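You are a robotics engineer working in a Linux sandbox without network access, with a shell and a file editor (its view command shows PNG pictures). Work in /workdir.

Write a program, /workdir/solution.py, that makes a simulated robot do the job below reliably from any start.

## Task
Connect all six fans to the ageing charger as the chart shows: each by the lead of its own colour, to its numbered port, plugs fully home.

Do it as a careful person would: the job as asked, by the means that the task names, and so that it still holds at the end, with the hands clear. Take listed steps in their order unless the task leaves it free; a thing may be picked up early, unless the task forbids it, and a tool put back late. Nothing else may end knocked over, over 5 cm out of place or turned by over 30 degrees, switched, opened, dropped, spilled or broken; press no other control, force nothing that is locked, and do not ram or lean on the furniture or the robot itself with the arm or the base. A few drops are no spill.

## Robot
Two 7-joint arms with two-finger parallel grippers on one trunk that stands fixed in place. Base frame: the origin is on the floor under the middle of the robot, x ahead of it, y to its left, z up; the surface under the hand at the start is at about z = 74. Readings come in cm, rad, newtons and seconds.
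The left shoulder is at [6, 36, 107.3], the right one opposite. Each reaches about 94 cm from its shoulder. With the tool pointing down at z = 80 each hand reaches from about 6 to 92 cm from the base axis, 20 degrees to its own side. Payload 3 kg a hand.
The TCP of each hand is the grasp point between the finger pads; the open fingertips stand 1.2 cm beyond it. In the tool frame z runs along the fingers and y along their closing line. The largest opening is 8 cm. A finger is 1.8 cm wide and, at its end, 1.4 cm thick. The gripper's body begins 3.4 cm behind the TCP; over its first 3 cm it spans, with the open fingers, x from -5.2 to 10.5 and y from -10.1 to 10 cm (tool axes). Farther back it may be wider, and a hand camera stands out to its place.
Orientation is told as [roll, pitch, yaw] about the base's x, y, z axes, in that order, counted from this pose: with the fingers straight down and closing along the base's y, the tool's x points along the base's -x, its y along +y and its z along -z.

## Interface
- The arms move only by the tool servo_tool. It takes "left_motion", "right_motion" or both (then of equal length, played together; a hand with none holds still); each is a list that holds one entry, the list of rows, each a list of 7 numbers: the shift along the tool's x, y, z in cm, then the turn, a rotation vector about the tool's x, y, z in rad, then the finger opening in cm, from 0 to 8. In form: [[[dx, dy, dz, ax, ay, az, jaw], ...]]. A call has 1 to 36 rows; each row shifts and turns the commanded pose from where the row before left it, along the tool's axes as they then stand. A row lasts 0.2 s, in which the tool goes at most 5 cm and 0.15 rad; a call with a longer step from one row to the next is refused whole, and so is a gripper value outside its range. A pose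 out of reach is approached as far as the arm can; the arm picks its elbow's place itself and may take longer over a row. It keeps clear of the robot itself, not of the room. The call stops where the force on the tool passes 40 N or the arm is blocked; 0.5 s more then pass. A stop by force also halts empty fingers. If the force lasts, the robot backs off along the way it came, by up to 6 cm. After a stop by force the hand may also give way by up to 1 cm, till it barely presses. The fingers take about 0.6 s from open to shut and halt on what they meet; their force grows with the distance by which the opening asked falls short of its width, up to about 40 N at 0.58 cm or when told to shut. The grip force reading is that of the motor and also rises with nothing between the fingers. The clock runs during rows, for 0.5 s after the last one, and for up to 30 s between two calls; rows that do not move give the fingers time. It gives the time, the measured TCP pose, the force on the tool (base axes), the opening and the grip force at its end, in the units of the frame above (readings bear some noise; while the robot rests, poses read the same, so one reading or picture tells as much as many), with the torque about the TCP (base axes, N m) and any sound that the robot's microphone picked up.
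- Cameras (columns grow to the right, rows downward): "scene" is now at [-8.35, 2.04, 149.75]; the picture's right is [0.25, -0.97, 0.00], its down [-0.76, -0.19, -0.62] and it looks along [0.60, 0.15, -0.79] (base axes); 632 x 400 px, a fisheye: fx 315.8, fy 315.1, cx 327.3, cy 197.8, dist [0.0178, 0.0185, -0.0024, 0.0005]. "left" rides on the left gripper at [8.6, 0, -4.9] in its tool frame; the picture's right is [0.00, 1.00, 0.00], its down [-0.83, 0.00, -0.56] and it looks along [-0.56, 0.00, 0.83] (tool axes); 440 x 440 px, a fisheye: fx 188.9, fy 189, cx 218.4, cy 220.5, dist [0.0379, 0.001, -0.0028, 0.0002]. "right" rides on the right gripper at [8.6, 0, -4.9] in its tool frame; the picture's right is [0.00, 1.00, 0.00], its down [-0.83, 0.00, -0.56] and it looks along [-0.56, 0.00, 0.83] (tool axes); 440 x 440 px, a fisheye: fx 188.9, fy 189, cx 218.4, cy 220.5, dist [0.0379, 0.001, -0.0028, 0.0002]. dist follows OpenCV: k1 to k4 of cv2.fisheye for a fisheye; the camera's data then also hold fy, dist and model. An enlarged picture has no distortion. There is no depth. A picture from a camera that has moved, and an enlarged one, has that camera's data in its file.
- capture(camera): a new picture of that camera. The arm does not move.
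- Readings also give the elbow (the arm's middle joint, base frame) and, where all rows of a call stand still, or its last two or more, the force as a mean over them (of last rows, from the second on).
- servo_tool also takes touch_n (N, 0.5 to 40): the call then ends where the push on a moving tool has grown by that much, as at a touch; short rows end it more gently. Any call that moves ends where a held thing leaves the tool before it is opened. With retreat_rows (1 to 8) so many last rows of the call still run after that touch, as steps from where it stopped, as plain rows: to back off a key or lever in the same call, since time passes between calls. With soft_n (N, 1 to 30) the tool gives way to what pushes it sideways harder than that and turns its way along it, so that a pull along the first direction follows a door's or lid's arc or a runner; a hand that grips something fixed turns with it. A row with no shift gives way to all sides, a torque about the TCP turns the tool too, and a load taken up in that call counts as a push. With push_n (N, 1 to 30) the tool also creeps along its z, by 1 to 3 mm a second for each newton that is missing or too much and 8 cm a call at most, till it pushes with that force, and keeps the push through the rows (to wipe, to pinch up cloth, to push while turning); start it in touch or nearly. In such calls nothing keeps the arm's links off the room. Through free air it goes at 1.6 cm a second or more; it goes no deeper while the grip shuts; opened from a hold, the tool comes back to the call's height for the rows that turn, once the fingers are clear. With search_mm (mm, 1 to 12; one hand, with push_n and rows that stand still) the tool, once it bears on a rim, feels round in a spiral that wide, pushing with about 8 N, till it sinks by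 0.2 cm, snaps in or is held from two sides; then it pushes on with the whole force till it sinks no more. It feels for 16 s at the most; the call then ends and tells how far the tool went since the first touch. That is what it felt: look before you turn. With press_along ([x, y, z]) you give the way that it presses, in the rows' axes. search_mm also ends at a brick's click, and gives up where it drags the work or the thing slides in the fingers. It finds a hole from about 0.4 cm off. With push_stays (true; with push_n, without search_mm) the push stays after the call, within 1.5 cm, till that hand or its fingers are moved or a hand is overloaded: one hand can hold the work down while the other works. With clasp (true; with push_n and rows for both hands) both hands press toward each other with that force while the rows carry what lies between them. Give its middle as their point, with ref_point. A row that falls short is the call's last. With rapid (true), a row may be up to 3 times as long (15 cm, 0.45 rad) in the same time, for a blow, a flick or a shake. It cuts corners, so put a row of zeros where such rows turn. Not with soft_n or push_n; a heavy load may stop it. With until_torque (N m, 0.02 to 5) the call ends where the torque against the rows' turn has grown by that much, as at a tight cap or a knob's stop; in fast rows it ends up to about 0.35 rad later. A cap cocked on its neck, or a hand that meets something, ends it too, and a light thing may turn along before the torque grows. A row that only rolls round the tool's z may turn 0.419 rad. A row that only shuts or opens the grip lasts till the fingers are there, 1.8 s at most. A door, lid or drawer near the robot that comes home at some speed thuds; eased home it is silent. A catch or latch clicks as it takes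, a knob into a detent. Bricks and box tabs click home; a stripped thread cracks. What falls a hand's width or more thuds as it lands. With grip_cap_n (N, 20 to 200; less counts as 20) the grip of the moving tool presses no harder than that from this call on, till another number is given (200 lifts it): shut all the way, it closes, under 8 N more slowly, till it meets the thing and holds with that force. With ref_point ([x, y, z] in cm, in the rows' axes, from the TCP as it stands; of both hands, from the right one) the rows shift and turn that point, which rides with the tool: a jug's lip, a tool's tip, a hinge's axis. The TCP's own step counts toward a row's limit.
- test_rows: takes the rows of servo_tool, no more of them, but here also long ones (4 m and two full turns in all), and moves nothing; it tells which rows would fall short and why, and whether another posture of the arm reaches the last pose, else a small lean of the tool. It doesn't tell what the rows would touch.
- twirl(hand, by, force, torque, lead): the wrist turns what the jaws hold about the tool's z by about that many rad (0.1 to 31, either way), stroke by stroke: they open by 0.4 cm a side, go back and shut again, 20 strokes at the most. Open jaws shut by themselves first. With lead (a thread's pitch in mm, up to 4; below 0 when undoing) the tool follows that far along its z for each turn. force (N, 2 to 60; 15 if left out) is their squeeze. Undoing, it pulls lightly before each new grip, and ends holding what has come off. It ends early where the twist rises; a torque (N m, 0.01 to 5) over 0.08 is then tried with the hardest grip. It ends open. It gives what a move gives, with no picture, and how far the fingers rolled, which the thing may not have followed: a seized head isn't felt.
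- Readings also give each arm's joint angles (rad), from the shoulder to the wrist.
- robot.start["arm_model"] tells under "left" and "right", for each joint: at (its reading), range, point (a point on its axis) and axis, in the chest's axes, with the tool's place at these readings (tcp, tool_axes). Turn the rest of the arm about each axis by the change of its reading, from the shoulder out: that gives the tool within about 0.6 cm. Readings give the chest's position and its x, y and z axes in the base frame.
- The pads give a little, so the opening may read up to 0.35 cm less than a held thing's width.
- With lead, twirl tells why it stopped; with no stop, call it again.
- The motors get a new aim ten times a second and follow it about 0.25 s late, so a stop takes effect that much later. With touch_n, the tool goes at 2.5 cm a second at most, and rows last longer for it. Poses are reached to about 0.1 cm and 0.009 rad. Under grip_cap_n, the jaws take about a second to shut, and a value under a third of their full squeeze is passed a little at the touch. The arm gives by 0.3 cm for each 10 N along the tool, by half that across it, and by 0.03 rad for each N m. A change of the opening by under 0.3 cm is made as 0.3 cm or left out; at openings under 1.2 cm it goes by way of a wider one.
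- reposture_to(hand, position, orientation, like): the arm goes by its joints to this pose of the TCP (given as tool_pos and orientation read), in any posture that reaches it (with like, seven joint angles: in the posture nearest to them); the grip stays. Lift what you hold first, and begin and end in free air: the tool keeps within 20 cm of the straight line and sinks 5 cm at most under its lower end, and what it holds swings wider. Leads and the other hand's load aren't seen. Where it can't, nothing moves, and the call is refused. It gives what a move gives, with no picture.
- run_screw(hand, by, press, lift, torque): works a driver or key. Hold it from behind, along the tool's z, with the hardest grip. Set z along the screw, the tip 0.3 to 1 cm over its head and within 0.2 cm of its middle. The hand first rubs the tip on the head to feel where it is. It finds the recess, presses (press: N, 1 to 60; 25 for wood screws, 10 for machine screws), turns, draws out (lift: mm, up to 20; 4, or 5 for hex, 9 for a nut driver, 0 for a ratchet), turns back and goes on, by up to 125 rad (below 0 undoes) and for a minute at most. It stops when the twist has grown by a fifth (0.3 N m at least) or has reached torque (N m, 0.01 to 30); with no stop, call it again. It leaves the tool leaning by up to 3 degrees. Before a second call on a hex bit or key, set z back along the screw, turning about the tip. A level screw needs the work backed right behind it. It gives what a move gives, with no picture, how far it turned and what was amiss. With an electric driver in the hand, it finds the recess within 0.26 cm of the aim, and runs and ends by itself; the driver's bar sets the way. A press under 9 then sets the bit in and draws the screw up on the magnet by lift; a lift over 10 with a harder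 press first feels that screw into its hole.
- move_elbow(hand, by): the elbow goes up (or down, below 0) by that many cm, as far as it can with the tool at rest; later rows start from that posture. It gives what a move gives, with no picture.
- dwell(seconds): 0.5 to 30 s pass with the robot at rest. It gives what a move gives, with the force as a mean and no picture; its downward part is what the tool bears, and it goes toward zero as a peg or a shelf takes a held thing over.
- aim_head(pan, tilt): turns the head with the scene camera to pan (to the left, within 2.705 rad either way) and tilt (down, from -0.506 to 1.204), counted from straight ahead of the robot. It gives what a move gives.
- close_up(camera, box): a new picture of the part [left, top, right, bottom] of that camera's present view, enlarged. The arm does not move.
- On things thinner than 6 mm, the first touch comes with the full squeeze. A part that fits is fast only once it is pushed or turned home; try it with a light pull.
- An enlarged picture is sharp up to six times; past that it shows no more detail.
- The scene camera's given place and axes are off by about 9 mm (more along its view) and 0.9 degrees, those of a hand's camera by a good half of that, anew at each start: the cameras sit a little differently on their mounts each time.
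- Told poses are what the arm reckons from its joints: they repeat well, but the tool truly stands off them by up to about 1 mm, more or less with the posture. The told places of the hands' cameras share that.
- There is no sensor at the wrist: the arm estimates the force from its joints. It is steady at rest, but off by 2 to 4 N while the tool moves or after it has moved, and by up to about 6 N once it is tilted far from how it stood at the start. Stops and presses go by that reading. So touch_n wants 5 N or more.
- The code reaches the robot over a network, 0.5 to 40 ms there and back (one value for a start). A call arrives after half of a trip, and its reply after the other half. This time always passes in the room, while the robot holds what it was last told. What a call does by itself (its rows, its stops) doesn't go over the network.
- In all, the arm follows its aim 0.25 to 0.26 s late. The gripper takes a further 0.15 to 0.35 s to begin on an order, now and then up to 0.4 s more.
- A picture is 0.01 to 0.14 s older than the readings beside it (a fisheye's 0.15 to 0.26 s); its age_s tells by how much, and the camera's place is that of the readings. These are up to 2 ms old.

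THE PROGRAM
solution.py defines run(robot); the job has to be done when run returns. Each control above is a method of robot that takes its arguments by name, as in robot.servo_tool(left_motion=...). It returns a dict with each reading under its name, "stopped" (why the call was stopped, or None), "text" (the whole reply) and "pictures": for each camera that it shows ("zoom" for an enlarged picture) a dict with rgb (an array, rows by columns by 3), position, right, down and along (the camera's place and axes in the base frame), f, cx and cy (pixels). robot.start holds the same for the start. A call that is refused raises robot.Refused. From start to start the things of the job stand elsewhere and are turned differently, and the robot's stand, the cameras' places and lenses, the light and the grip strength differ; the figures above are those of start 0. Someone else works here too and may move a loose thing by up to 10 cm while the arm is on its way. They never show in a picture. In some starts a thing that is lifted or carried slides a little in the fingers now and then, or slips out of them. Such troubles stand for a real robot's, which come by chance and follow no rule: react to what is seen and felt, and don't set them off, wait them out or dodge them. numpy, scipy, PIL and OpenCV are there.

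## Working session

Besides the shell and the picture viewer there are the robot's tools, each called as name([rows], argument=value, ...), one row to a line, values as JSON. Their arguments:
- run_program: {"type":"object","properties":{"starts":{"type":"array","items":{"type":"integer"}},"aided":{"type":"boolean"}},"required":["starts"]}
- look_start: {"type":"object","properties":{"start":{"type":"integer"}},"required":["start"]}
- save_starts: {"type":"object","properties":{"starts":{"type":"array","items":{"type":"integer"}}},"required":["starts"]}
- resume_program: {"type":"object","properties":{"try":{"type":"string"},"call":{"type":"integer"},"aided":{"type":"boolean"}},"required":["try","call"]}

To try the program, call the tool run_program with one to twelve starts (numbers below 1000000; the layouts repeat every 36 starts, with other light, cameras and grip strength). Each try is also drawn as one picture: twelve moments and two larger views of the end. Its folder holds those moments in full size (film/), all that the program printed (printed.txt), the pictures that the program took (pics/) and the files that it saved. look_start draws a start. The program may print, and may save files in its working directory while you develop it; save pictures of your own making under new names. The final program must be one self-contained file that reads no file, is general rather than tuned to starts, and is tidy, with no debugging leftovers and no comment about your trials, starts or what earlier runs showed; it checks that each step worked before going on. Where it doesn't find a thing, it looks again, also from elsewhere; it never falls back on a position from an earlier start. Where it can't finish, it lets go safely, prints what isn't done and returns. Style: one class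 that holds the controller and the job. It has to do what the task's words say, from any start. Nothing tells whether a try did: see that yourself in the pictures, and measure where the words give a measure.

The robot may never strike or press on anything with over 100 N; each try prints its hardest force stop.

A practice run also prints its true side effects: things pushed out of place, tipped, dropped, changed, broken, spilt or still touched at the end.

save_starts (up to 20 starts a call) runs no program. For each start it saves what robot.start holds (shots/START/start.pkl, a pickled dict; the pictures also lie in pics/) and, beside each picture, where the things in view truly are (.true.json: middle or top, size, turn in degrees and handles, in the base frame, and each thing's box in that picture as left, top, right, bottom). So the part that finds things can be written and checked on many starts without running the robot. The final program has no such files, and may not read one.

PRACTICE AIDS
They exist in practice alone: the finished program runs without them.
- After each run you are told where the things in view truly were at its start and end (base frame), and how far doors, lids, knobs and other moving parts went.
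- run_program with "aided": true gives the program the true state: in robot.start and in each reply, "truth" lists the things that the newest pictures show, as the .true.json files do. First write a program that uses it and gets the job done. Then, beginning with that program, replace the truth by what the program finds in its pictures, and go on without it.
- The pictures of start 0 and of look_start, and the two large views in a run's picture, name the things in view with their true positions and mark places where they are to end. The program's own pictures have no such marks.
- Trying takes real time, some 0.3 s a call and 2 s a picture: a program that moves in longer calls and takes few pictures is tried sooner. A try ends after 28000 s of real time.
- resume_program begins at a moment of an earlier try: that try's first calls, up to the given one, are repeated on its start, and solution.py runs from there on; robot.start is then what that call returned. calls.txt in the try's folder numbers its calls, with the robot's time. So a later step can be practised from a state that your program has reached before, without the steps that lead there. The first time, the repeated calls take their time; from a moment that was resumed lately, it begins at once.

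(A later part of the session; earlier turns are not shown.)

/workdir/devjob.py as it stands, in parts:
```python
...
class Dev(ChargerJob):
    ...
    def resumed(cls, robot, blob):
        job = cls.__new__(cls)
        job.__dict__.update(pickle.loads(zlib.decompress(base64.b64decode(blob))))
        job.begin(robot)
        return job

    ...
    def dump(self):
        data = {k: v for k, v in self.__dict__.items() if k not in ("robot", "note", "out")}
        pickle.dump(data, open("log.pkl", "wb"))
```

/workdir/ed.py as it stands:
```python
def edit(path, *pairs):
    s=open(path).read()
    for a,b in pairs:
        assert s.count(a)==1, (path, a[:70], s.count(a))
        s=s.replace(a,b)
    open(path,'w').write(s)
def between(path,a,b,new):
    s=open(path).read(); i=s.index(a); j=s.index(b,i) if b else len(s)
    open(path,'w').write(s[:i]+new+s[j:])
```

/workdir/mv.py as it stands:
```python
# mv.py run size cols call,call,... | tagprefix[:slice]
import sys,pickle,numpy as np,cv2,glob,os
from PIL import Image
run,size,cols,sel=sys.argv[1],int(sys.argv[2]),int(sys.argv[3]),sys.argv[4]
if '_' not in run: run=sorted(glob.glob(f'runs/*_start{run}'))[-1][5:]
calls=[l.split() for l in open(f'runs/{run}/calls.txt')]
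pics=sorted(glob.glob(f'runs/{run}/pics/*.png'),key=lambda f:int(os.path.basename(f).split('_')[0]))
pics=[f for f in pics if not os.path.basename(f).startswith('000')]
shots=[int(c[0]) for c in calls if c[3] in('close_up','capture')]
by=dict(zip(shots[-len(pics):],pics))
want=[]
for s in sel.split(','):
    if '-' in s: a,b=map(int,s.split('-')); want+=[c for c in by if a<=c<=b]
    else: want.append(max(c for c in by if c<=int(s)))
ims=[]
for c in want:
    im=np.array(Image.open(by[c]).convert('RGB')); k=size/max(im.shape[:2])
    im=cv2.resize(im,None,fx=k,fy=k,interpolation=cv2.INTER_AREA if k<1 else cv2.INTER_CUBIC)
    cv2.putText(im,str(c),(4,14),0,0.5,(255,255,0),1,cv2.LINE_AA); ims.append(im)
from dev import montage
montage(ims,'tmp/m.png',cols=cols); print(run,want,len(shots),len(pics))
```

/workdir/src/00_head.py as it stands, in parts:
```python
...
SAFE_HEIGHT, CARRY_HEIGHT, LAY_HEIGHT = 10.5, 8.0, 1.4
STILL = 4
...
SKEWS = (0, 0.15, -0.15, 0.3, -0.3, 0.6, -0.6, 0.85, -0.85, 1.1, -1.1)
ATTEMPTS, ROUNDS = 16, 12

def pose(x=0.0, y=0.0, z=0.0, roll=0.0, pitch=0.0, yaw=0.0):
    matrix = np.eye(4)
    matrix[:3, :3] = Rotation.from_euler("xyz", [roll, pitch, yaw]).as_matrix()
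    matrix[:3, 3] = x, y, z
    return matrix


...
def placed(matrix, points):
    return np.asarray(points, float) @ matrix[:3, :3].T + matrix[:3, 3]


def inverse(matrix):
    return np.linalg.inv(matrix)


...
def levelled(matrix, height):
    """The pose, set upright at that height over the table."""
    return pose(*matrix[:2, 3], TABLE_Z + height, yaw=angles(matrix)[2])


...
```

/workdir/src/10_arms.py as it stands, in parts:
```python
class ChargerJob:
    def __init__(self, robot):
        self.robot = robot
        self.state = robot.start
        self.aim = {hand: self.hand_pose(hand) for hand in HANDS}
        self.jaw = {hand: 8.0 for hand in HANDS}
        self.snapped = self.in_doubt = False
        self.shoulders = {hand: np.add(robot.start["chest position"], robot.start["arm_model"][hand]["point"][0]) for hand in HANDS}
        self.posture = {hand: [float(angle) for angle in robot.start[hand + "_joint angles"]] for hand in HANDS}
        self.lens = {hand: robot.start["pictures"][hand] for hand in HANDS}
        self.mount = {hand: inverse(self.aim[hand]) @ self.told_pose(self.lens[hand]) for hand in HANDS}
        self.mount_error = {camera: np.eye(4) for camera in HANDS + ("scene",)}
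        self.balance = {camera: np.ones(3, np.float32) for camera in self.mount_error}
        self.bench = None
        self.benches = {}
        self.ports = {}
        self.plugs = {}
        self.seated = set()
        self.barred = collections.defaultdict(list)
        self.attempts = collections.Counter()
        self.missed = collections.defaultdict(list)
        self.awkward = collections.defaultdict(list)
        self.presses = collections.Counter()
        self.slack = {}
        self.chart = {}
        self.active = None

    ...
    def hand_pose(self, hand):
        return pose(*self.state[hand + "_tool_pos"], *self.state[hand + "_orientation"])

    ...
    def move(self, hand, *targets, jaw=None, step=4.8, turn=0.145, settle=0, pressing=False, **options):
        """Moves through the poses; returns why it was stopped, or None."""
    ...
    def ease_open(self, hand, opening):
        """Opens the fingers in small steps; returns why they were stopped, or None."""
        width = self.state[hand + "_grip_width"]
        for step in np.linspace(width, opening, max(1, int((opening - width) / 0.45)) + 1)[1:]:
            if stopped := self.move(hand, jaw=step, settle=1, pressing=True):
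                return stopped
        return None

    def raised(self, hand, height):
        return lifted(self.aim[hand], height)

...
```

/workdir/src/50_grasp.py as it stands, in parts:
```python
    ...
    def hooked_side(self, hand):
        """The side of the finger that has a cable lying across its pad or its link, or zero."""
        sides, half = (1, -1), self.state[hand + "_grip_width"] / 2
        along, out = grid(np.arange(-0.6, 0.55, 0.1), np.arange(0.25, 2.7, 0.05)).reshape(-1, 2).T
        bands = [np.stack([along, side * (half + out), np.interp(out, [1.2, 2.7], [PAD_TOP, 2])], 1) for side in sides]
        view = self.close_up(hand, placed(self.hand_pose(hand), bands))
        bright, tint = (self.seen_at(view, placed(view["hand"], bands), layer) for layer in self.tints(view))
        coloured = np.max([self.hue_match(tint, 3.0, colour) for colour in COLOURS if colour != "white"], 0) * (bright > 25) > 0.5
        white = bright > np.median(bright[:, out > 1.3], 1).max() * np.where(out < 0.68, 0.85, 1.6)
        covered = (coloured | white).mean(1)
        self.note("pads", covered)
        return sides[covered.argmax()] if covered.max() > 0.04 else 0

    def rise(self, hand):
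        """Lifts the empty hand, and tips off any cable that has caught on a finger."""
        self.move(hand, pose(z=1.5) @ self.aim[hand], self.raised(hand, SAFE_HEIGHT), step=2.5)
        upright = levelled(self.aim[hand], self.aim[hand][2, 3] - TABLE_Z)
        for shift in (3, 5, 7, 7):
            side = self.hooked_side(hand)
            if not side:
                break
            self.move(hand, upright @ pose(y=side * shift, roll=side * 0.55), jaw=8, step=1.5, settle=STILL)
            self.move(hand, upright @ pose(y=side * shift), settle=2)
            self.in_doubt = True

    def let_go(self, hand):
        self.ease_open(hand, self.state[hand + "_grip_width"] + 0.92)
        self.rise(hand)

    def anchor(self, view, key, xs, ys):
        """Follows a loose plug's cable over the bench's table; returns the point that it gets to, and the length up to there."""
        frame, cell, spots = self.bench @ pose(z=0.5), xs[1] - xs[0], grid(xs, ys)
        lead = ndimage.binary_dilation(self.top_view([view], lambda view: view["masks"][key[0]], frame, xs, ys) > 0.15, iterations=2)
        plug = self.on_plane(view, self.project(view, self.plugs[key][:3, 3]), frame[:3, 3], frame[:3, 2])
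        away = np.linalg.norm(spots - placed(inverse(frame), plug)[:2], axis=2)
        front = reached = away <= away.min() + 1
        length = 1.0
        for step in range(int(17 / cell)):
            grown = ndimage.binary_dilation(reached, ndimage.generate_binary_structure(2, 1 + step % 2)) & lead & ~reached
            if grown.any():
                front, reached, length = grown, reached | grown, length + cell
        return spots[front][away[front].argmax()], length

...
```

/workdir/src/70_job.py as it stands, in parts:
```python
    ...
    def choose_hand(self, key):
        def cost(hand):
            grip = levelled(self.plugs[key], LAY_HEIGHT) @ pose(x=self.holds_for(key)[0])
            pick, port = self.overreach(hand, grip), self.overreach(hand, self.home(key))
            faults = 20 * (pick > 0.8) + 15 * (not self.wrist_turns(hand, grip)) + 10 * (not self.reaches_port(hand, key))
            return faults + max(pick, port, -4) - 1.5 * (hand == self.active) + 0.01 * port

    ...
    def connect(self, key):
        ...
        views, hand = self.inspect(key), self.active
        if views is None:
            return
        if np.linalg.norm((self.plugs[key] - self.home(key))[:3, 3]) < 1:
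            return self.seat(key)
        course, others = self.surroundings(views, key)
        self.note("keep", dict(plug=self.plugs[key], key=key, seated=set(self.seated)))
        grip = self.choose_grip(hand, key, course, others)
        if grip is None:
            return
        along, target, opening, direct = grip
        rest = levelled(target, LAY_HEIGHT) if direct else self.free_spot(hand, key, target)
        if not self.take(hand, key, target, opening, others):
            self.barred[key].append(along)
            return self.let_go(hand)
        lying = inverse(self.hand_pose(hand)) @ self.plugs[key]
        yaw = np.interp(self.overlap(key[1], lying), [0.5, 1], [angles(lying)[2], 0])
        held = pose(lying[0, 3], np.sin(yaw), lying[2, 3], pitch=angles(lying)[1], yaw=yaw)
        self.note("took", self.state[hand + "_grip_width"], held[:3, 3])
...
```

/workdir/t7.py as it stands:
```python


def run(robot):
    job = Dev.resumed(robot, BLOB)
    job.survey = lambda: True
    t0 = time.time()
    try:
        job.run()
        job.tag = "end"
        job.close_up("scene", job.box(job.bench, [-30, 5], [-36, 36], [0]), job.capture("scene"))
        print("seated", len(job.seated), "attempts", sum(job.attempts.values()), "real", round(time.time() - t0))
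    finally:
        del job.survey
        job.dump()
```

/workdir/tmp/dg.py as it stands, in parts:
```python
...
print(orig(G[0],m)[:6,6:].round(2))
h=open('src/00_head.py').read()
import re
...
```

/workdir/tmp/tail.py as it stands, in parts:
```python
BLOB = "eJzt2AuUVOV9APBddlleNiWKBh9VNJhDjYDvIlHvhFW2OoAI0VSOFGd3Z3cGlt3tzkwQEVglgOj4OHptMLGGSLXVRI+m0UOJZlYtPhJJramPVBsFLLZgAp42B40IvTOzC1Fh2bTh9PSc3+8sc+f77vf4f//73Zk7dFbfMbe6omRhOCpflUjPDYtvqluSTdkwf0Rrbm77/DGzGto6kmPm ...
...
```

View /workdir/tmp/m.png

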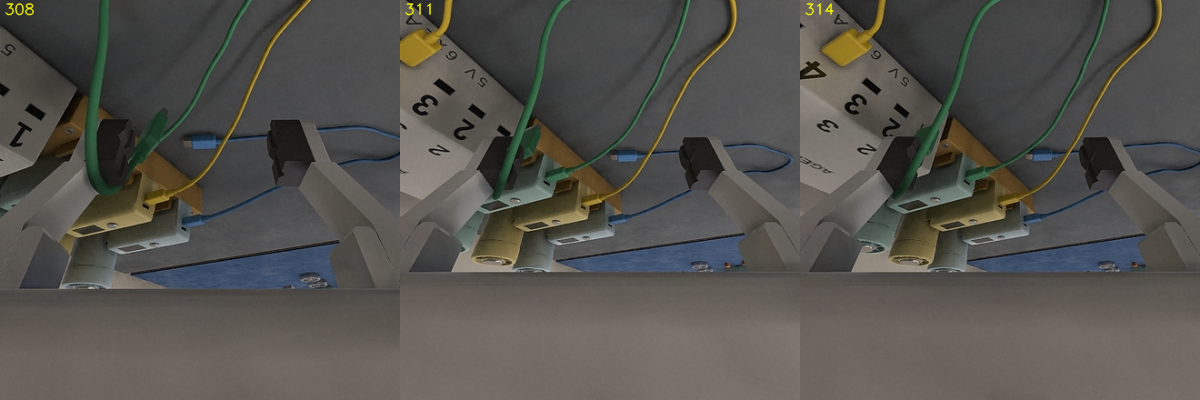

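```bash
cd /workdir; python3 - <<'E'
from ed import *
edit('src/50_grasp.py',('np.arange(0.25, 2.7, 0.05)','np.arange(0.15, 2.7, 0.05)'),('covered.max() > 0.04','covered.max() > 0.02'))
between('src/50_grasp.py','    def rise','    def anchor','''    def rise(self, hand):
        """Lifts the empty hand, and tips off any cable that has caught on a finger."""
        self.move(hand, pose(z=1.5) @ self.aim[hand], self.raised(hand, SAFE_HEIGHT), step=2.5)
        start = self.aim[hand]
        for shift, roll, height in TIPS:
            side = self.hooked_side(hand)
            if not side:
                break
            upright = levelled(start, height) @ pose(y=side * shift)
            self.move(hand, self.raised(hand, height), upright @ pose(roll=side * roll), jaw=8, step=1.5, settle=STILL)
            self.move(hand, upright, settle=2)
            self.in_doubt = True

    def let_go(self, hand):
        """Opens the fingers, draws them from under any cable that lies across them, and rises."""
        self.ease_open(hand, self.state[hand + "_grip_width"] + 0.92)
        for _ in range(2):
            side = self.hooked_side(hand)
            reach = self.aim[hand] @ pose(y=side * (self.jaw[hand] / 2 + 5))
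            if not side or placed(inverse(self.bench), reach[:3, 3])[0] > -3:
                break
            self.move(hand, self.aim[hand] @ pose(y=side), jaw=self.jaw[hand] + 2, step=0.4, settle=2, pressing=True)
        self.rise(hand)

''')
edit('src/00_head.py',('ATTEMPTS, ROUNDS','TIPS = ((3, 0.6, 11), (4, 0.85, 13.5), (5, 1.1, 16), (8, 1.1, 16))\nATTEMPTS, ROUNDS'))
E
sed -i 's/    job.survey = lambda: True/    job.survey = lambda: True\n    job.posture = {"left": [0.269, -0.077, 0.087, 2.147, 0.007, 1.07, 0.353], "right": [0.045, -0.096, 0.054, 2.204, 0.005, 1.035, 0.098]}/' t7.py
cat > t8.py <<'E'


def run(robot):
    job = Dev.resumed(robot, BLOB)
    hand = "left"
    job.aim[hand] = job.hand_pose(hand)
    job.jaw[hand] = job.state["left_grip_width"]
    try:
        job.rise(hand)
        job.hooked_side(hand)
    finally:
        job.dump()
E
python3 mkres.py 029_start46 272 t8.py
```

```text
[29, 56, 82, 108, 150, 171, 196, 221, 247, 272, 297, 329, 373, 393, 431, 457, 480, 504, 551, 568, 590, 610, 618, 639, 661, 693, 700, 733, 740, 753, 779, 803, 831]
```

resume_program(try="runs/032_start46", call=306)

```text
start 46: the program ran to its end; ended at 420 s after 12 calls; force stops 0; side effects: none; picture: runs/035_start46/film.png
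truly, at the start (base frame, cm): blue charge lead middle [45.5, 21.7, 74.2]; blue wide plug middle [57.1, 13.9, 74.4], turned -116.0 degrees; blue narrow plug middle [58.8, 17.5, 74.4], turned -116.0 degrees; yellow charge lead middle [43.0, 8.3, 74.2]; yellow wide plug middle [56.7, 5.7, 74.4], turned -92.0 degrees; yellow narrow plug middle [56.8, 9.7, 74.4], turned -92.0 degrees; green charge lead middle [44.1, -1.9, 74.3]; green wide plug middle [58.2, -2.3, 74.4], turned -86.0 degrees; green narrow plug middle [57.3, 1.4, 74.4], turned -74.0 degrees; purple charge lead middle [45.0, -8.1, 74.2]; purple wide plug middle [58.2, -9.9, 74.4], turned -93.0 degrees; purple narrow plug middle [57.9, -13.7, 74.4], turned -101.0 degrees; white charge lead middle [44.2, -27.1, 74.2]; white wide plug middle [55.1, -18.4, 74.4], turned -60.0 degrees; white narrow plug middle [57.1, -21.8, 74.4], turned -60.0 degrees; pink charge lead middle [45.5, -41.6, 74.2]
truly, at the end (base frame, cm): blue charge lead middle [47.0, 21.7, 75.3]; blue wide plug middle [57.1, 13.9, 74.4], turned -116.0 degrees; blue narrow plug middle [61.9, 20.5, 79.0], turned -90.0 degrees; yellow charge lead middle [50.1, 0.8, 75.8]; yellow wide plug middle [61.7, -9.5, 78.0], turned -90.0 degrees; yellow narrow plug middle [61.9, 13.4, 79.0], turned -88.0 degrees; green charge lead middle [54.1, -2.0, 75.5]; green wide plug middle [62.2, 6.6, 74.7], turned 8.0 degrees; green narrow plug middle [61.9, 6.5, 79.0], turned -90.0 degrees; purple charge lead middle [49.4, -14.8, 75.9]; purple wide plug middle [61.7, -15.5, 78.0], turned -90.0 degrees; purple narrow plug middle [61.7, -22.5, 79.0], turned -90.0 degrees; white charge lead middle [46.3, -29.0, 75.2]; white wide plug middle [55.1, -18.4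, 74.4], turned -60.0 degrees; white narrow plug middle [61.8, -29.6, 79.0], turned -90.0 degrees; pink charge lead middle [47.4, -38.7, 75.3]
```

```bash
cd /workdir; cat runs/035_start46/notes.txt | cut -c1-300; python3 mv.py 035_start46 330 4 300-330
```

```text
404 #274 pads [0.   0.17]
408 #277 pads [0.    0.118]
414 #280 pads [0.    0.067]
418 #281 heard thud
420 #283 pads [0. 0.]
420 #284 pads [0. 0.]
035_start46 [308, 311, 314, 317, 318] 72 5
```

View /workdir/tmp/m.png

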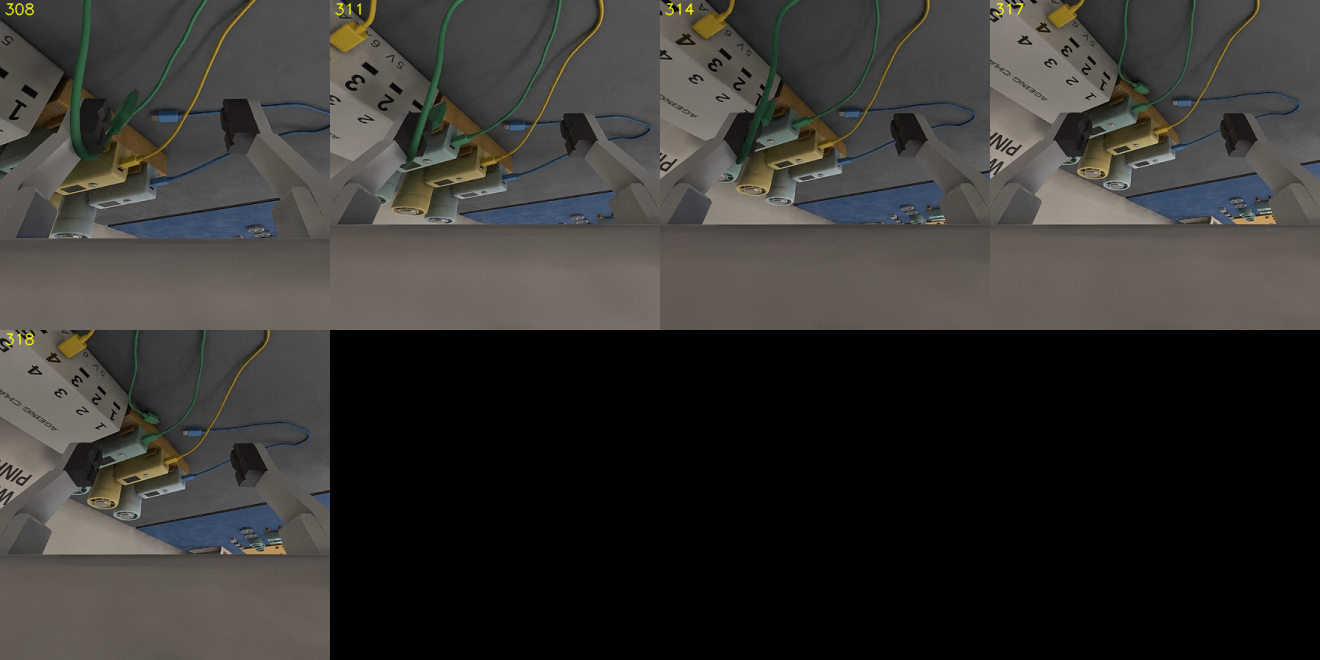

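```bash
cd /workdir; python3 - <<'E'
from ed import *
edit('src/50_grasp.py',('''        start = self.aim[hand]
        for shift, roll, height in TIPS:''','''        start = pose(*-self.bench[:3, 0] * np.clip(placed(inverse(self.bench), self.aim[hand][:3, 3])[0] + 16, 0, 8)) @ self.aim[hand]
        for roll, height in TIPS:'''),('pose(y=side * shift)','pose(y=side * 3)'))
edit('src/00_head.py',('TIPS = ((3, 0.6, 11), (4, 0.85, 13.5), (5, 1.1, 16), (8, 1.1, 16))','TIPS = ((0.7, 11), (1.1, 13), (1.3, 14), (1.3, 17))'))
E
python3 mkres.py 029_start46 272 t6.py
```

```text
[29, 56, 82, 108, 150, 171, 196, 221, 247, 272, 297, 329, 373, 393, 431, 457, 480, 504, 551, 568, 590, 610, 618, 639, 661, 693, 700, 733, 740, 753, 779, 803, 831]
```

resume_program(try="runs/032_start46", call=303)

```text
start 46: the program ran to its end; ended at 418 s after 14 calls; force stops 0; side effects: none; picture: runs/036_start46/film.png
truly, at the start (base frame, cm): blue charge lead middle [45.5, 21.7, 74.2]; blue wide plug middle [57.1, 13.9, 74.4], turned -116.0 degrees; blue narrow plug middle [58.8, 17.5, 74.4], turned -116.0 degrees; yellow charge lead middle [43.0, 8.3, 74.2]; yellow wide plug middle [56.7, 5.7, 74.4], turned -92.0 degrees; yellow narrow plug middle [56.8, 9.7, 74.4], turned -92.0 degrees; green charge lead middle [44.1, -1.9, 74.3]; green wide plug middle [58.2, -2.3, 74.4], turned -86.0 degrees; green narrow plug middle [57.3, 1.4, 74.4], turned -74.0 degrees; purple charge lead middle [45.0, -8.1, 74.2]; purple wide plug middle [58.2, -9.9, 74.4], turned -93.0 degrees; purple narrow plug middle [57.9, -13.7, 74.4], turned -101.0 degrees; white charge lead middle [44.2, -27.1, 74.2]; white wide plug middle [55.1, -18.4, 74.4], turned -60.0 degrees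; white narrow plug middle [57.1, -21.8, 74.4], turned -60.0 degrees; pink charge lead middle [45.5, -41.6, 74.2]
truly, at the end (base frame, cm): blue charge lead middle [47.0, 21.7, 75.3]; blue wide plug middle [57.1, 13.9, 74.4], turned -116.0 degrees; blue narrow plug middle [61.9, 20.5, 79.0], turned -90.0 degrees; yellow charge lead middle [50.1, 0.8, 75.8]; yellow wide plug middle [61.7, -9.5, 77.9], turned -90.0 degrees; yellow narrow plug middle [61.9, 13.4, 79.0], turned -88.0 degrees; green charge lead middle [52.7, -1.5, 75.5]; green wide plug middle [56.2, 6.7, 74.7], turned 41.0 degrees; green narrow plug middle [61.9, 6.5, 79.0], turned -90.0 degrees; purple charge lead middle [49.5, -14.6, 76.0]; purple wide plug middle [61.7, -15.5, 78.0], turned -90.0 degrees; purple narrow plug middle [61.7, -22.6, 79.0], turned -90.0 degrees; white charge lead middle [46.3, -29.0, 75.2]; white wide plug middle [55.1, -18.4, 74.4], turned -60.0 degrees; white narrow plug middle [61.8, -29.6, 79.0], turned -90.0 degrees; pink charge lead middle [47.4, -38.7, 75.3]
```

```bash
cd /workdir; cat runs/036_start46/notes.txt | cut -c1-300; python3 mv.py 036_start46 330 4 300-330
```

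```text
402 #275 pads [0.    0.101]
403 #277 pads [0.    0.196]
406 #280 pads [0.    0.175]
410 #283 pads [0.    0.186]
415 #284 heard thud
418 #286 pads [0. 0.]
036_start46 [306, 308, 311, 314, 317] 72 5
```

View /workdir/tmp/m.png

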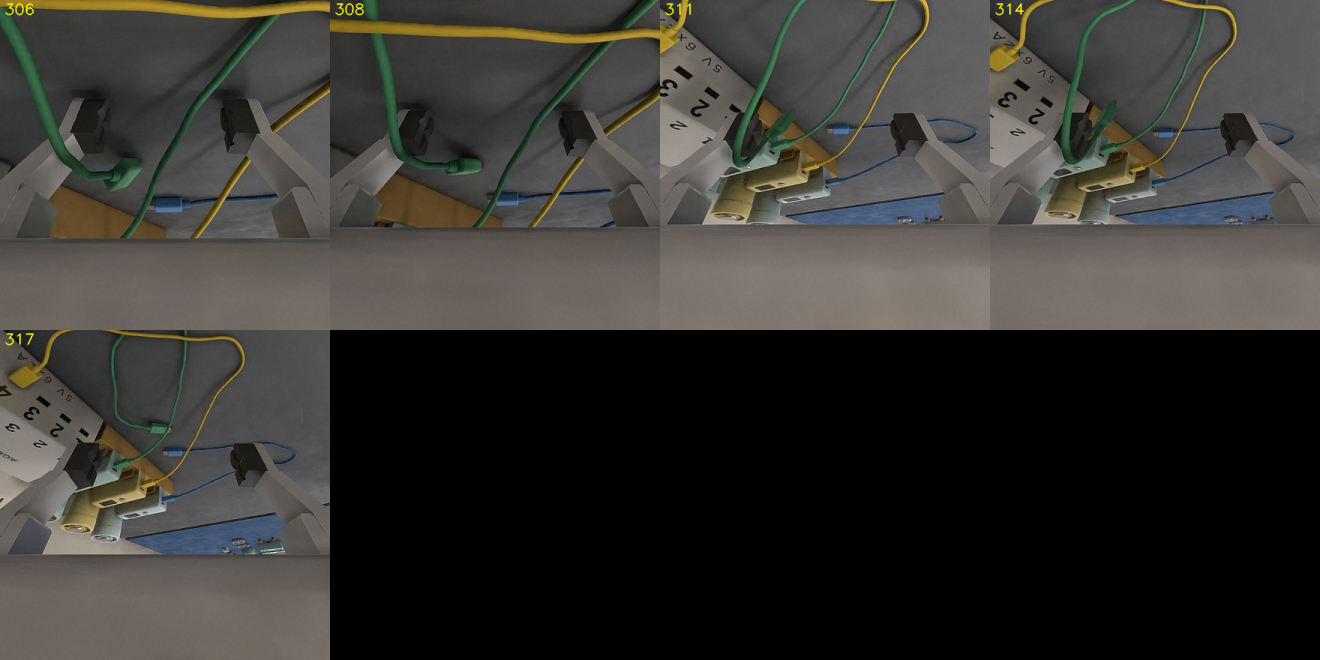

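```bash
cd /workdir; python3 - <<'E'
from ed import *
between('src/50_grasp.py','    def let_go','    def anchor','''    def let_go(self, hand):
        self.ease_open(hand, self.state[hand + "_grip_width"] + 0.92)
        self.rise(hand)

''')
edit('src/00_head.py',('TIPS = ((0.7, 11), (1.1, 13), (1.3, 14), (1.3, 17))','TIPS = ((0.8, 11), (1.1, 13), (1.3, 14), (1.3, 17))'))
edit('src/10_arms.py',('        self.presses = collections.Counter()\n','        self.presses = collections.Counter()\n        self.unable = {}\n'))
edit('src/70_job.py',('''            return faults + max(pick''','''            faults += 40 * (self.unable.get(key) == hand)
            return faults + max(pick'''),
('''        if grip is None:
            return
''','''        self.unable[key] = None if grip else hand
        if grip is None:
            return
'''))
E
./build.sh t3.py; python3 -c "import solution"; nproc
```

```text
2
```

run_program(starts=[46,48,38,40,41,43,44,51])

```text
start 46: the program ran to its end; ended at 826 s after 644 calls; force stops 0; side effects: none; picture: runs/037_start46/film.png
truly, at the start (base frame, cm): blue charge lead middle [45.5, 21.7, 74.2]; blue wide plug middle [57.1, 13.9, 74.4], turned -116.0 degrees; blue narrow plug middle [58.8, 17.5, 74.4], turned -116.0 degrees; yellow charge lead middle [43.0, 8.3, 74.2]; yellow wide plug middle [56.7, 5.7, 74.4], turned -92.0 degrees; yellow narrow plug middle [56.8, 9.7, 74.4], turned -92.0 degrees; green charge lead middle [44.1, -1.9, 74.3]; green wide plug middle [58.2, -2.3, 74.4], turned -86.0 degrees; green narrow plug middle [57.3, 1.4, 74.4], turned -74.0 degrees; purple charge lead middle [45.0, -8.1, 74.2]; purple wide plug middle [58.2, -9.9, 74.4], turned -93.0 degrees; purple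 narrow plug middle [57.9, -13.7, 74.4], turned -101.0 degrees; white charge lead middle [44.2, -27.1, 74.2]; white wide plug middle [55.1, -18.4, 74.4], turned -60.0 degrees; white narrow plug middle [57.1, -21.8, 74.4], turned -60.0 degrees; pink charge lead middle [45.5, -41.6, 74.2]
truly, at the end (base frame, cm): blue charge lead middle [49.6, 8.6, 76.2]; blue wide plug middle [61.6, -3.5, 78.0], turned -88.0 degrees; blue narrow plug middle [61.9, 20.5, 79.0], turned -90.0 degrees; yellow charge lead middle [49.7, 1.7, 75.9]; yellow wide plug middle [61.7, -9.5, 78.0], turned -90.0 degrees; yellow narrow plug middle [61.9, 13.5, 79.0], turned -90.0 degrees; green charge lead middle [49.7, -1.1, 75.8]; green wide plug middle [61.7, -0.5, 78.0], turned -89.0 degrees; green narrow plug middle [61.9, 6.5, 79.0], turned -90.0 degrees; purple charge lead middle [50.4, -13.8, 75.7]; purple wide plug middle [61.7, -15.6, 78.0], turned -86.0 degrees; purple narrow plug middle [61.8, -22.5, 79.0], turned -90.0 degrees; white charge lead middle [49.7, -17.8, 75.8]; white wide plug middle [61.6, -6.6, 78.0], turned -88.0 degrees; white narrow plug middle [61.9, -29.4, 78.9], turned -91.0 degrees; pink charge lead middle [52.3, -23.6, 76.5]
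All six fans are connected as the chart shows.
seated 12 attempts 19 real 1050

start 48: the program ran to its end; ended at 825 s after 644 calls; force stops 0; side effects: none; picture: runs/037_start48/film.png
truly, at the start (base frame, cm): blue charge lead middle [42.9, 23.6, 74.3]; blue wide plug middle [56.9, 25.1, 74.4], turned -75.0 degrees; blue narrow plug middle [55.4, 29.1, 74.4], turned -81.0 degrees; yellow charge lead middle [44.1, 23.3, 74.2]; yellow wide plug middle [54.8, 14.1, 74.4], turned -121.0 degrees; yellow narrow plug middle [56.7, 17.7, 74.4], turned -122.0 degrees; green charge lead middle [46.1, 4.9, 74.2]; green wide plug middle [60.0, 4.5, 74.4], turned -83.0 degrees; green narrow plug middle [59.5, 8.5, 74.4], turned -83.0 degrees; purple charge lead middle [49.8, -7.7, 74.2]; purple wide plug middle [63.2, -4.2, 74.4], turned -84.0 degrees; purple narrow plug middle [63.6, -8.2, 74.4], turned -84.0 degrees; white charge lead middle [48.0, -22.5, 74.3]; white wide plug middle [59.4, -14.5, 74.4], turned -68.0 degrees; white narrow plug middle [61.0, -17.8, 74.4], turned -69.0 degrees; pink charge lead middle [46.6, -20.9, 74.3]
truly, at the end (base frame, cm): blue charge lead middle [54.6, 18.6, 76.0]; blue wide plug middle [66.7, 6.5, 78.0], turned -92.0 degrees; blue narrow plug middle [66.9, 30.4, 79.0], turned -90.0 degrees; yellow charge lead middle [54.5, 11.9, 76.0]; yellow wide plug middle [66.7, 0.6, 78.0], turned -92.0 degrees; yellow narrow plug middle [66.9, 23.4, 79.0], turned -90.0 degrees; green charge lead middle [54.0, 10.1, 75.7]; green wide plug middle [66.7, 9.6, 78.0], turned -92.0 degrees; green narrow plug middle [66.9, 16.4, 79.0], turned -90.0 degrees; purple charge lead middle [53.6, -10.3, 75.4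]; purple wide plug middle [66.7, -5.6, 78.0], turned -88.0 degrees; purple narrow plug middle [66.8, -12.4, 79.0], turned -90.0 degrees; white charge lead middle [55.2, -8.0, 76.3]; white wide plug middle [66.7, 3.5, 78.0], turned -90.0 degrees; white narrow plug middle [66.7, -19.4, 79.0], turned -93.0 degrees; pink charge lead middle [57.3, -14.4, 77.0]
A step broke off: Refused('it found no way there; nothing moved')
A step broke off: Refused('it found no way there; nothing moved')
A step broke off: Refused('it found no way there; nothing moved')
A step broke off: Refused('it found no way there; nothing moved')
All six fans are connected as the chart shows.
seated 12 attempts 23 real 1061

start 38: the program ran to its end; ended at 722 s after 550 calls; force stops 0; side effects: none; picture: runs/037_start38/film.png
truly, at the start (base frame, cm): blue charge lead middle [44.7, 5.3, 74.2]; blue wide plug middle [58.4, 4.1, 74.4], turned -92.0 degrees; blue narrow plug middle [58.4, 8.0, 74.4], turned -86.0 degrees; yellow charge lead middle [55.4, 15.9, 74.2]; yellow wide plug middle [66.5, 7.4, 74.4], turned -119.0 degrees; yellow narrow plug middle [68.4, 10.9, 74.4], turned -119.0 degrees; green charge lead middle [50.6, 0.0, 74.3]; green wide plug middle [64.3, -4.0, 74.4], turned -100.0 degrees; green narrow plug middle [64.0, -0.1, 74.4], turned -95.0 degrees; purple charge lead middle [54.4, -18.8, 74.3]; purple wide plug middle [65.9, -11.1, 74.4], turned -64.0 degrees; purple narrow plug middle [67.6, -14.7, 74.4], turned -64.0 degrees; white charge lead middle [51.3, -20.5, 74.3]; white wide plug middle [64.6, -24.3, 74.4], turned -114.0 degrees; white narrow plug middle [63.0, -28.0, 74.4], turned -115.0 degrees; pink charge lead middle [47.8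, -32.0, 74.2]
truly, at the end (base frame, cm): blue charge lead middle [59.7, 8.5, 76.0]; blue wide plug middle [71.7, -3.4, 78.0], turned -93.0 degrees; blue narrow plug middle [71.9, 20.5, 79.0], turned -90.0 degrees; yellow charge lead middle [59.5, 2.3, 76.1]; yellow wide plug middle [71.8, -9.5, 78.0], turned -90.0 degrees; yellow narrow plug middle [71.9, 13.6, 79.0], turned -89.0 degrees; green charge lead middle [58.7, 5.3, 76.0]; green wide plug middle [71.7, -0.5, 78.0], turned -90.0 degrees; green narrow plug middle [71.9, 6.5, 79.0], turned -90.0 degrees; purple charge lead middle [59.4, -17.8, 75.4]; purple wide plug middle [71.7, -15.5, 77.9], turned -90.0 degrees; purple narrow plug middle [71.9, -22.5, 78.9], turned -90.0 degrees; white charge lead middle [59.7, -18.4, 75.8]; white wide plug middle [71.7, -6.5, 78.0], turned -90.0 degrees; white narrow plug middle [71.8, -29.4, 79.0], turned -91.0 degrees; pink charge lead middle [59.7, -24.8, 76.2]
All six fans are connected as the chart shows.
seated 12 attempts 15 real 965

start 40: the program ran to its end; ended at 643 s after 512 calls; force stops 0; side effects: none; picture: runs/037_start40/film.png
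truly, at the start (base frame, cm): blue charge lead middle [39.4, 25.2, 74.3]; blue wide plug middle [53.1, 25.4, 74.4], turned -82.0 degrees; blue narrow plug middle [52.9, 29.4, 74.4], turned -81.0 degrees; yellow charge lead middle [38.6, 22.2, 74.2]; yellow wide plug middle [51.0, 15.6, 74.4], turned -108.0 degrees; yellow narrow plug middle [52.1, 19.5, 74.4], turned -108.0 degrees; green charge lead middle [40.8, 4.0, 74.2]; green wide plug middle [54.3, 7.2, 74.4], turned -69.0 degrees; green narrow plug middle [52.9, 10.9, 74.4], turned -69.0 degrees; purple charge lead middle [43.8, -11.2, 74.2]; purple wide plug middle [56.2, -4.3, 74.4], turned -66.0 degrees; purple narrow plug middle [57.1, -8.3, 74.4], turned -68.0 degrees; white charge lead middle [43.2, -18.4, 74.2]; white wide plug middle [56.0, -13.2, 74.4], turned -76.0 degrees; white narrow plug middle [57.2, -17.1, 74.4], turned -79.0 degrees; pink charge lead middle [43.6, -34.7, 74.2]
truly, at the end (base frame, cm): blue charge lead middle [49.8, 18.4, 75.8]; blue wide plug middle [61.7, 6.5, 78.0], turned -90.0 degrees; blue narrow plug middle [61.9, 30.5, 78.9], turned -90.0 degrees; yellow charge lead middle [49.6, 11.6, 75.9]; yellow wide plug middle [61.7, 0.5, 77.9], turned -89.0 degrees; yellow narrow plug middle [61.9, 23.4, 79.0], turned -90.0 degrees; green charge lead middle [48.6, 14.3, 75.7]; green wide plug middle [61.7, 9.5, 78.0], turned -90.0 degrees; green narrow plug middle [61.9, 16.5, 79.0], turned -90.0 degrees; purple charge lead middle [48.5, -10.2, 75.7]; purple wide plug middle [61.7, -5.5, 78.0], turned -89.0 degrees; purple narrow plug middle [61.9, -12.5, 79.0], turned -90.0 degrees; white charge lead middle [49.5, -8.1, 76.1]; white wide plug middle [61.8, 3.5, 78.0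], turned -90.0 degrees; white narrow plug middle [61.9, -19.5, 79.0], turned -90.0 degrees; pink charge lead middle [49.7, -14.8, 76.1]
All six fans are connected as the chart shows.
seated 12 attempts 14 real 884

start 41: the program ran to its end; ended at 926 s after 733 calls; force stops 0; side effects: none; picture: runs/037_start41/film.png
truly, at the start (base frame, cm): blue charge lead middle [37.8, 14.4, 74.2]; blue wide plug middle [51.6, 12.6, 74.4], turned -89.0 degrees; blue narrow plug middle [51.5, 16.6, 74.4], turned -89.0 degrees; yellow charge lead middle [40.9, -1.6, 74.2]; yellow wide plug middle [54.8, -0.5, 74.4], turned -77.0 degrees; yellow narrow plug middle [53.9, 3.4, 74.4], turned -77.0 degrees; green charge lead middle [40.3, -10.5, 74.4]; green wide plug middle [54.0, -10.5, 74.4], turned -90.0 degrees; green narrow plug middle [53.7, -6.5, 74.4], turned -85.0 degrees; purple charge lead middle [43.2, -13.0, 74.3]; purple wide plug middle [57.3, -14.5, 74.4], turned -98.0 degrees; purple narrow plug middle [55.9, -18.0, 74.4], turned -106.0 degrees; white charge lead middle [43.5, -16.2, 74.5]; white wide plug middle [56.7, -22.8, 74.4], turned -124.0 degrees; white narrow plug middle [52.8, -25.0, 74.4], turned -116.0 degrees; pink charge lead middle [38.3, -41.7, 74.2]
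truly, at the end (base frame, cm): blue charge lead middle [49.6, 3.7, 76.2]; blue wide plug middle [61.6, -8.5, 78.0], turned -90.0 degrees; blue narrow plug middle [61.9, 15.5, 79.0], turned -90.0 degrees; yellow charge lead middle [49.6, -2.6, 75.9]; yellow wide plug middle [61.7, -14.5, 77.8], turned -91.0 degrees; yellow narrow plug middle [61.9, 8.6, 79.0], turned -90.0 degrees; green charge lead middle [48.7, -1.2, 75.6]; green wide plug middle [61.7, -5.5, 77.9], turned -90.0 degrees; green narrow plug middle [61.8, 1.5, 79.0], turned -90.0 degrees; purple charge lead middle [48.5, -23.8, 75.4]; purple wide plug middle [61.7, -20.5, 77.9], turned -90.0 degrees; purple narrow plug middle [61.6, -27.5, 78.9], turned -90.0 degrees; white charge lead middle [49.4, -23.0, 75.8]; white wide plug middle [61.7, -11.5, 77.9], turned -90.0 degrees; white narrow plug middle [61.7, -34.4, 79.0], turned -93.0 degrees; pink charge lead middle [49.7, -29.7, 76.1]
All six fans are connected as the chart shows.
seated 12 attempts 19 real 1116

start 43: the program ran to its end; ended at 675 s after 513 calls; force stops 0; side effects: none; picture: runs/037_start43/film.png
truly, at the start (base frame, cm): blue charge lead middle [49.7, 25.7, 74.2]; blue wide plug middle [62.6, 20.3, 74.4], turned -105.0 degrees; blue narrow plug middle [63.5, 24.1, 74.4], turned -105.0 degrees; yellow charge lead middle [42.6, 9.9, 74.2]; yellow wide plug middle [55.8, 5.2, 74.4], turned -101.0 degrees; yellow narrow plug middle [56.5, 9.1, 74.4], turned -101.0 degrees; green charge lead middle [43.7, -3.9, 74.2]; green wide plug middle [57.3, -6.8, 74.4], turned -94.0 degrees; green narrow plug middle [57.6, -2.9, 74.4], turned -94.0 degrees; purple charge lead middle [46.5, -14.1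, 74.2]; purple wide plug middle [60.4, -14.3, 74.4], turned -99.0 degrees; purple narrow plug middle [59.8, -18.2, 74.4], turned -99.0 degrees; white charge lead middle [40.2, -23.1, 74.3]; white wide plug middle [53.9, -19.0, 74.4], turned -82.0 degrees; white narrow plug middle [53.6, -22.2, 74.4], turned -75.0 degrees; pink charge lead middle [47.0, -23.2, 74.2]
truly, at the end (base frame, cm): blue charge lead middle [54.9, 9.7, 76.1]; blue wide plug middle [66.7, -3.5, 78.1], turned -91.0 degrees; blue narrow plug middle [66.9, 20.6, 79.0], turned -90.0 degrees; yellow charge lead middle [54.7, 2.0, 75.8]; yellow wide plug middle [66.7, -9.5, 78.0], turned -89.0 degrees; yellow narrow plug middle [66.9, 13.4, 79.0], turned -90.0 degrees; green charge lead middle [54.3, 4.5, 76.1]; green wide plug middle [66.7, -0.5, 78.0], turned -90.0 degrees; green narrow plug middle [66.9, 6.4, 79.0], turned -90.0 degrees; purple charge lead middle [53.5, -20.0, 75.7]; purple wide plug middle [66.8, -15.5, 78.0], turned -90.0 degrees; purple narrow plug middle [66.9, -22.4, 79.0], turned -90.0 degrees; white charge lead middle [54.7, -17.4, 76.1]; white wide plug middle [66.8, -6.5, 78.0], turned -90.0 degrees; white narrow plug middle [66.9, -29.4, 79.0], turned -90.0 degrees; pink charge lead middle [54.7, -24.8, 76.2]
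All six fans are connected as the chart shows.
seated 12 attempts 15 real 848

start 44: the program ran to its end; ended at 581 s after 454 calls; force stops 0; side effects: none; picture: runs/037_start44/film.png
truly, at the start (base frame, cm): blue charge lead middle [53.7, 14.5, 74.2]; blue wide plug middle [66.3, 8.5, 74.4], turned -107.0 degrees; blue narrow plug middle [67.4, 12.3, 74.4], turned -107.0 degrees; yellow charge lead middle [46.3, -1.7, 74.3]; yellow wide plug middle [60.1, -0.2, 74.5], turned -76.0 degrees; yellow narrow plug middle [59.0, 3.8, 74.4], turned -80.0 degrees; green charge lead middle [54.6, -3.1, 74.3]; green wide plug middle [66.4, -10.0, 74.4], turned -109.0 degrees; green narrow plug middle [68.4, -6.5, 74.4], turned -112.0 degrees; purple charge lead middle [51.2, -17.0, 74.2]; purple wide plug middle [65.1, -17.3, 74.4], turned -100.0 degrees; purple narrow plug middle [64.5, -21.2, 74.4], turned -100.0 degrees; white charge lead middle [51.6, -29.3, 74.2]; white wide plug middle [65.6, -29.3, 74.4], turned -99.0 degrees; white narrow plug middle [65.0, -33.3, 74.4], turned -99.0 degrees; pink charge lead middle [53.4, -42.2, 74.2]
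truly, at the end (base frame, cm): blue charge lead middle [59.6, 3.7, 76.3]; blue wide plug middle [71.8, -8.5, 78.0], turned -90.0 degrees; blue narrow plug middle [71.9, 15.6, 79.0], turned -90.0 degrees; yellow charge lead middle [59.6, -3.1, 76.0]; yellow wide plug middle [71.7, -14.6, 78.0], turned -87.0 degrees; yellow narrow plug middle [71.9, 8.5, 79.0], turned -90.0 degrees; green charge lead middle [58.8, 0.8, 75.7]; green wide plug middle [71.7, -5.4, 78.0], turned -93.0 degrees; green narrow plug middle [71.8, 1.4, 79.0], turned -90.0 degrees; purple charge lead middle [58.5, -24.8, 75.8]; purple wide plug middle [71.7, -20.5, 78.0], turned -90.0 degrees; purple narrow plug middle [71.9, -27.5, 79.0], turned -91.0 degrees; white charge lead middle [59.5, -23.1, 76.1]; white wide plug middle [71.7, -11.5, 78.1], turned -90.0 degrees; white narrow plug middle [71.9, -34.5, 78.9], turned -90.0 degrees; pink charge lead middle [59.7, -30.4, 76.0]
All six fans are connected as the chart shows.
seated 12 attempts 12 real 764

start 51: the program ran to its end; ended at 700 s after 536 calls; force stops 0; side effects: none; picture: runs/037_start51/film.png
truly, at the start (base frame, cm): blue charge lead middle [49.4, 20.1, 74.2]; blue wide plug middle [62.7, 16.5, 74.4], turned -96.0 degrees; blue narrow plug middle [63.3, 20.4, 74.4], turned -95.0 degrees; yellow charge lead middle [55.4, 18.1, 74.3]; yellow wide plug middle [68.2, 12.2, 74.4], turned -105.0 degrees; yellow narrow plug middle [69.0, 16.2, 74.4], turned -105.0 degrees; green charge lead middle [57.3, 9.2, 74.2]; green wide plug middle [70.4, 4.4, 74.4], turned -102.0 degrees; green narrow plug middle [71.2, 8.3, 74.4], turned -102.0 degrees; purple charge lead middle [52.9, -1.9, 74.2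]; purple wide plug middle [66.9, -1.4, 74.4], turned -96.0 degrees; purple narrow plug middle [66.4, -5.4, 74.4], turned -96.0 degrees; white charge lead middle [55.2, -23.2, 74.2]; white wide plug middle [68.6, -19.4, 74.4], turned -83.0 degrees; white narrow plug middle [69.1, -23.4, 74.4], turned -83.0 degrees; pink charge lead middle [57.8, -32.2, 74.2]
truly, at the end (base frame, cm): blue charge lead middle [69.5, 7.6, 77.3]; blue wide plug middle [76.7, 1.6, 78.0], turned -94.0 degrees; blue narrow plug middle [76.9, 25.5, 79.0], turned -90.0 degrees; yellow charge lead middle [65.2, 7.6, 76.3]; yellow wide plug middle [76.7, -4.5, 78.0], turned -89.0 degrees; yellow narrow plug middle [76.9, 18.5, 79.0], turned -90.0 degrees; green charge lead middle [63.5, 7.2, 75.7]; green wide plug middle [76.7, 4.6, 78.0], turned -94.0 degrees; green narrow plug middle [76.9, 11.5, 79.0], turned -89.0 degrees; purple charge lead middle [63.5, -15.1, 75.8]; purple wide plug middle [76.7, -10.6, 78.0], turned -88.0 degrees; purple narrow plug middle [76.9, -17.5, 79.0], turned -90.0 degrees; white charge lead middle [64.6, -13.0, 75.9]; white wide plug middle [76.7, -1.5, 78.0], turned -90.0 degrees; white narrow plug middle [76.9, -24.5, 79.0], turned -90.0 degrees; pink charge lead middle [64.7, -20.1, 76.1]
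All six fans are connected as the chart shows.
seated 12 attempts 16 real 903
```

```bash
cd /workdir; python3 brief.py 037_start48 037_start41 | cut -c1-520 | grep -v '^ *$'
```

```text
## 037_start48
#282 blue W L s0.99 @-6.6 24.4 0.5 rpy 0.0 0.1 0.5 | g 2.5 -1.2 0.3 INDIRECT skew-0.3 anchor -16 20 10 entry -0.0 0.0 w1.51 | lay -9.7 24.5 0.7
#341 white W L s0.89 @-8.5 -16.5 0.4 rpy 0.0 0.0 0.4 | g 0.0 -1.8 0.1 entry -0.5 -0.0 w1.51 | h s0.89 1.87 -0.94 rpy -0.00 -0.01 0.01 | p -0.32 -0.18 26N FAIL [press whiw 0.03 snap]
#387 pink W R s0.87 @-7.1 -26.3 0.5 rpy 0.0 0.0 -1.2 | g 3.0 -1.8 0.1 INDIRECT skew0.6 anchor -25 -20 18 entry -0.0 0.5 w0.36 unhook-4.2 | lay -12.2 -28.7 -0.6 [#418 heard pop] 
     #437 seat pink n s0.07 0.05 0.05 0.07 0.04 0.08 
     #437 seat pink n s0.05 -0.71 -0.35 0.06 0.01 -0.17 
     #437 seat white n s1.00 -0.14 0.08 -0.02 0.01 0.02 
     #441 seat pink n s0.09 -0.27 0.02 0.08 -0.11 -0.01 
     #441 seat pink n s0.10 -0.27 0.03 0.09 -0.12 -0.01
#441 pink N
#454 pink N [#462 fell short right [ 2.125 3.266 -0.422] [-0. -0.002 -0. ] [0.9 0.1 0.9]] [#464 TROUBLE Traceback (most recent call last):]
#468 pink N [#476 fell short right [ 1.911 2.746 -0.16 ] [ 0.002 0.002 -0. ] [-0.6 0.7 0. ]] [#478 TROUBLE Traceback (most recent call last):]
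#482 pink N [#490 fell short right [ 1.956 2.726 -0.214] [0. 0.004 0.002] [-1.4 1.9 1.1]] [#492 TROUBLE Traceback (most recent call last):]
#496 pink N [#504 fell short right [ 1.965 2.706 -0.125] [-0.002 0.006 -0. ] [-0.2 1.5 -0.7]] [#506 TROUBLE Traceback (most recent call last):]
#510 pink W R s0.27 @-22.5 -31.0 0.9 rpy 1.5 0.1 0.8
#521 pink W R s0.99 @-11.3 -30.3 0.5 rpy -0.0 -0.0 -2.0 | g 2.4 -0.5 0.1 INDIRECT skew0.3 anchor -14 -14 18 w1.51 | lay -14.7 -31.3 -1.2
#571 pink N R s1.00 @-23.1 -30.6 0.5 rpy 0.0 0.0 -2.2 | g 2.8 -0.5 0.3 INDIRECT skew0.6 anchor -12 -14 18 w1.09 | lay -25.9 -29.8 -1.2
## 037_start41
#320 blue W R s1.00 @-11.3 25.5 0.4 rpy 0.0 0.0 0.1 | g 0.0 -1.8 0.1 w1.51 | h s1.00 1.79 -0.88 rpy -0.00 -0.01 -0.01 | p -0.33 -0.16 28N FAIL [press bluw 0.48] 
     #385 seat white n s1.00 -0.19 0.01 -0.09 0.01 -0.02 
     #385 seat purple n s1.00 -0.20 0.03 -0.01 -0.04 -0.02
#385 blue W R s1.00 @-3.1 4.0 0.4 rpy 0.0 0.0 -0.4 | g 3.7 -3.0 0.1 INDIRECT skew0.3 anchor -20 14 18 entry -0.0 -0.0 w0.14 unhook-2.4 | lay -10.5 6.4 -0.6
#443 pink W R s0.99 @-13.6 -20.3 0.4 rpy 0.0 0.0 0.5 | g 0.0 -1.8 0.1 w1.51 unhook-0.5 | h s1.00 1.90 -0.83 rpy -0.00 -0.01 -0.01 | p -0.15 -0.03 29N ok [#473 heard pop] 
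     #498 seat white n s1.00 -0.20 0.00 -0.05 0.01 -0.03 
     #498 seat purple n s1.00 -0.21 0.01 0.01 -0.03 -0.01
#498 pink W R s1.00 @-2.9 -4.2 0.6 rpy 0.0 0.1 0.4 | g 3.7 -3.0 0.5 INDIRECT skew-0.3 anchor -20 -14 18 entry 0.0 0.5
#521 pink W R s0.95 @-2.9 -4.3 0.4 rpy 0.0 0.0 0.5 | g 4.8 -4.0 0.1 INDIRECT skew-0.3 anchor -20 -14 18 entry -0.0 0.5 w0.18 unhook-1.1 | lay -17.3 -3.8 1.2
#548 pink W R s0.99 @-16.0 0.6 0.5 rpy -0.0 0.1 1.3 | g 0.0 -1.8 0.4 [#559 stop row 4 ( touch 7] down -0.23 0.43 0.54
#563 pink W R s1.00 @-15.9 0.7 0.5 rpy -0.0 0.1 1.3 | g 2.0 -0.5 0.2 INDIRECT anchor -22 -17 18 w1.51 | lay -18.7 0.3 1.2
#584 pink W R s1.00 @-18.5 0.7 0.6 rpy -0.0 0.1 1.3 | g 0.0 -1.8 0.5 w1.51 | h s1.00 1.81 -0.86 rpy -0.00 -0.01 0.01 | p 0.06 0.06 15N ok 
     #627 seat yellow w s1.00 -0.05 0.04 0.03 0.01 -0.14 
     #631 seat white n s1.00 -0.20 0.02 -0.05 -0.00 -0.04 
     #631 seat purple n s1.00 -0.22 0.00 0.02 -0.07 -0.02 [press grew 0.02] [press whiw 0.05] [press purw 0.03] [press yelw 0.01] 
     #702 seat white n s1.00 -0.20 0.03 -0.04 -0.00 -0.05 
     #702 seat purple n s1.00 -0.23 -0.00 0.04 -0.04 -0.01 [press whiw -0.74] 
     #730 seat white n s1.00 -0.22 0.03 0.01 0.00 -0.05 
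     #730 seat purple n s1.00 -0.25 -0.04 0.10 -0.05 -0.02
```

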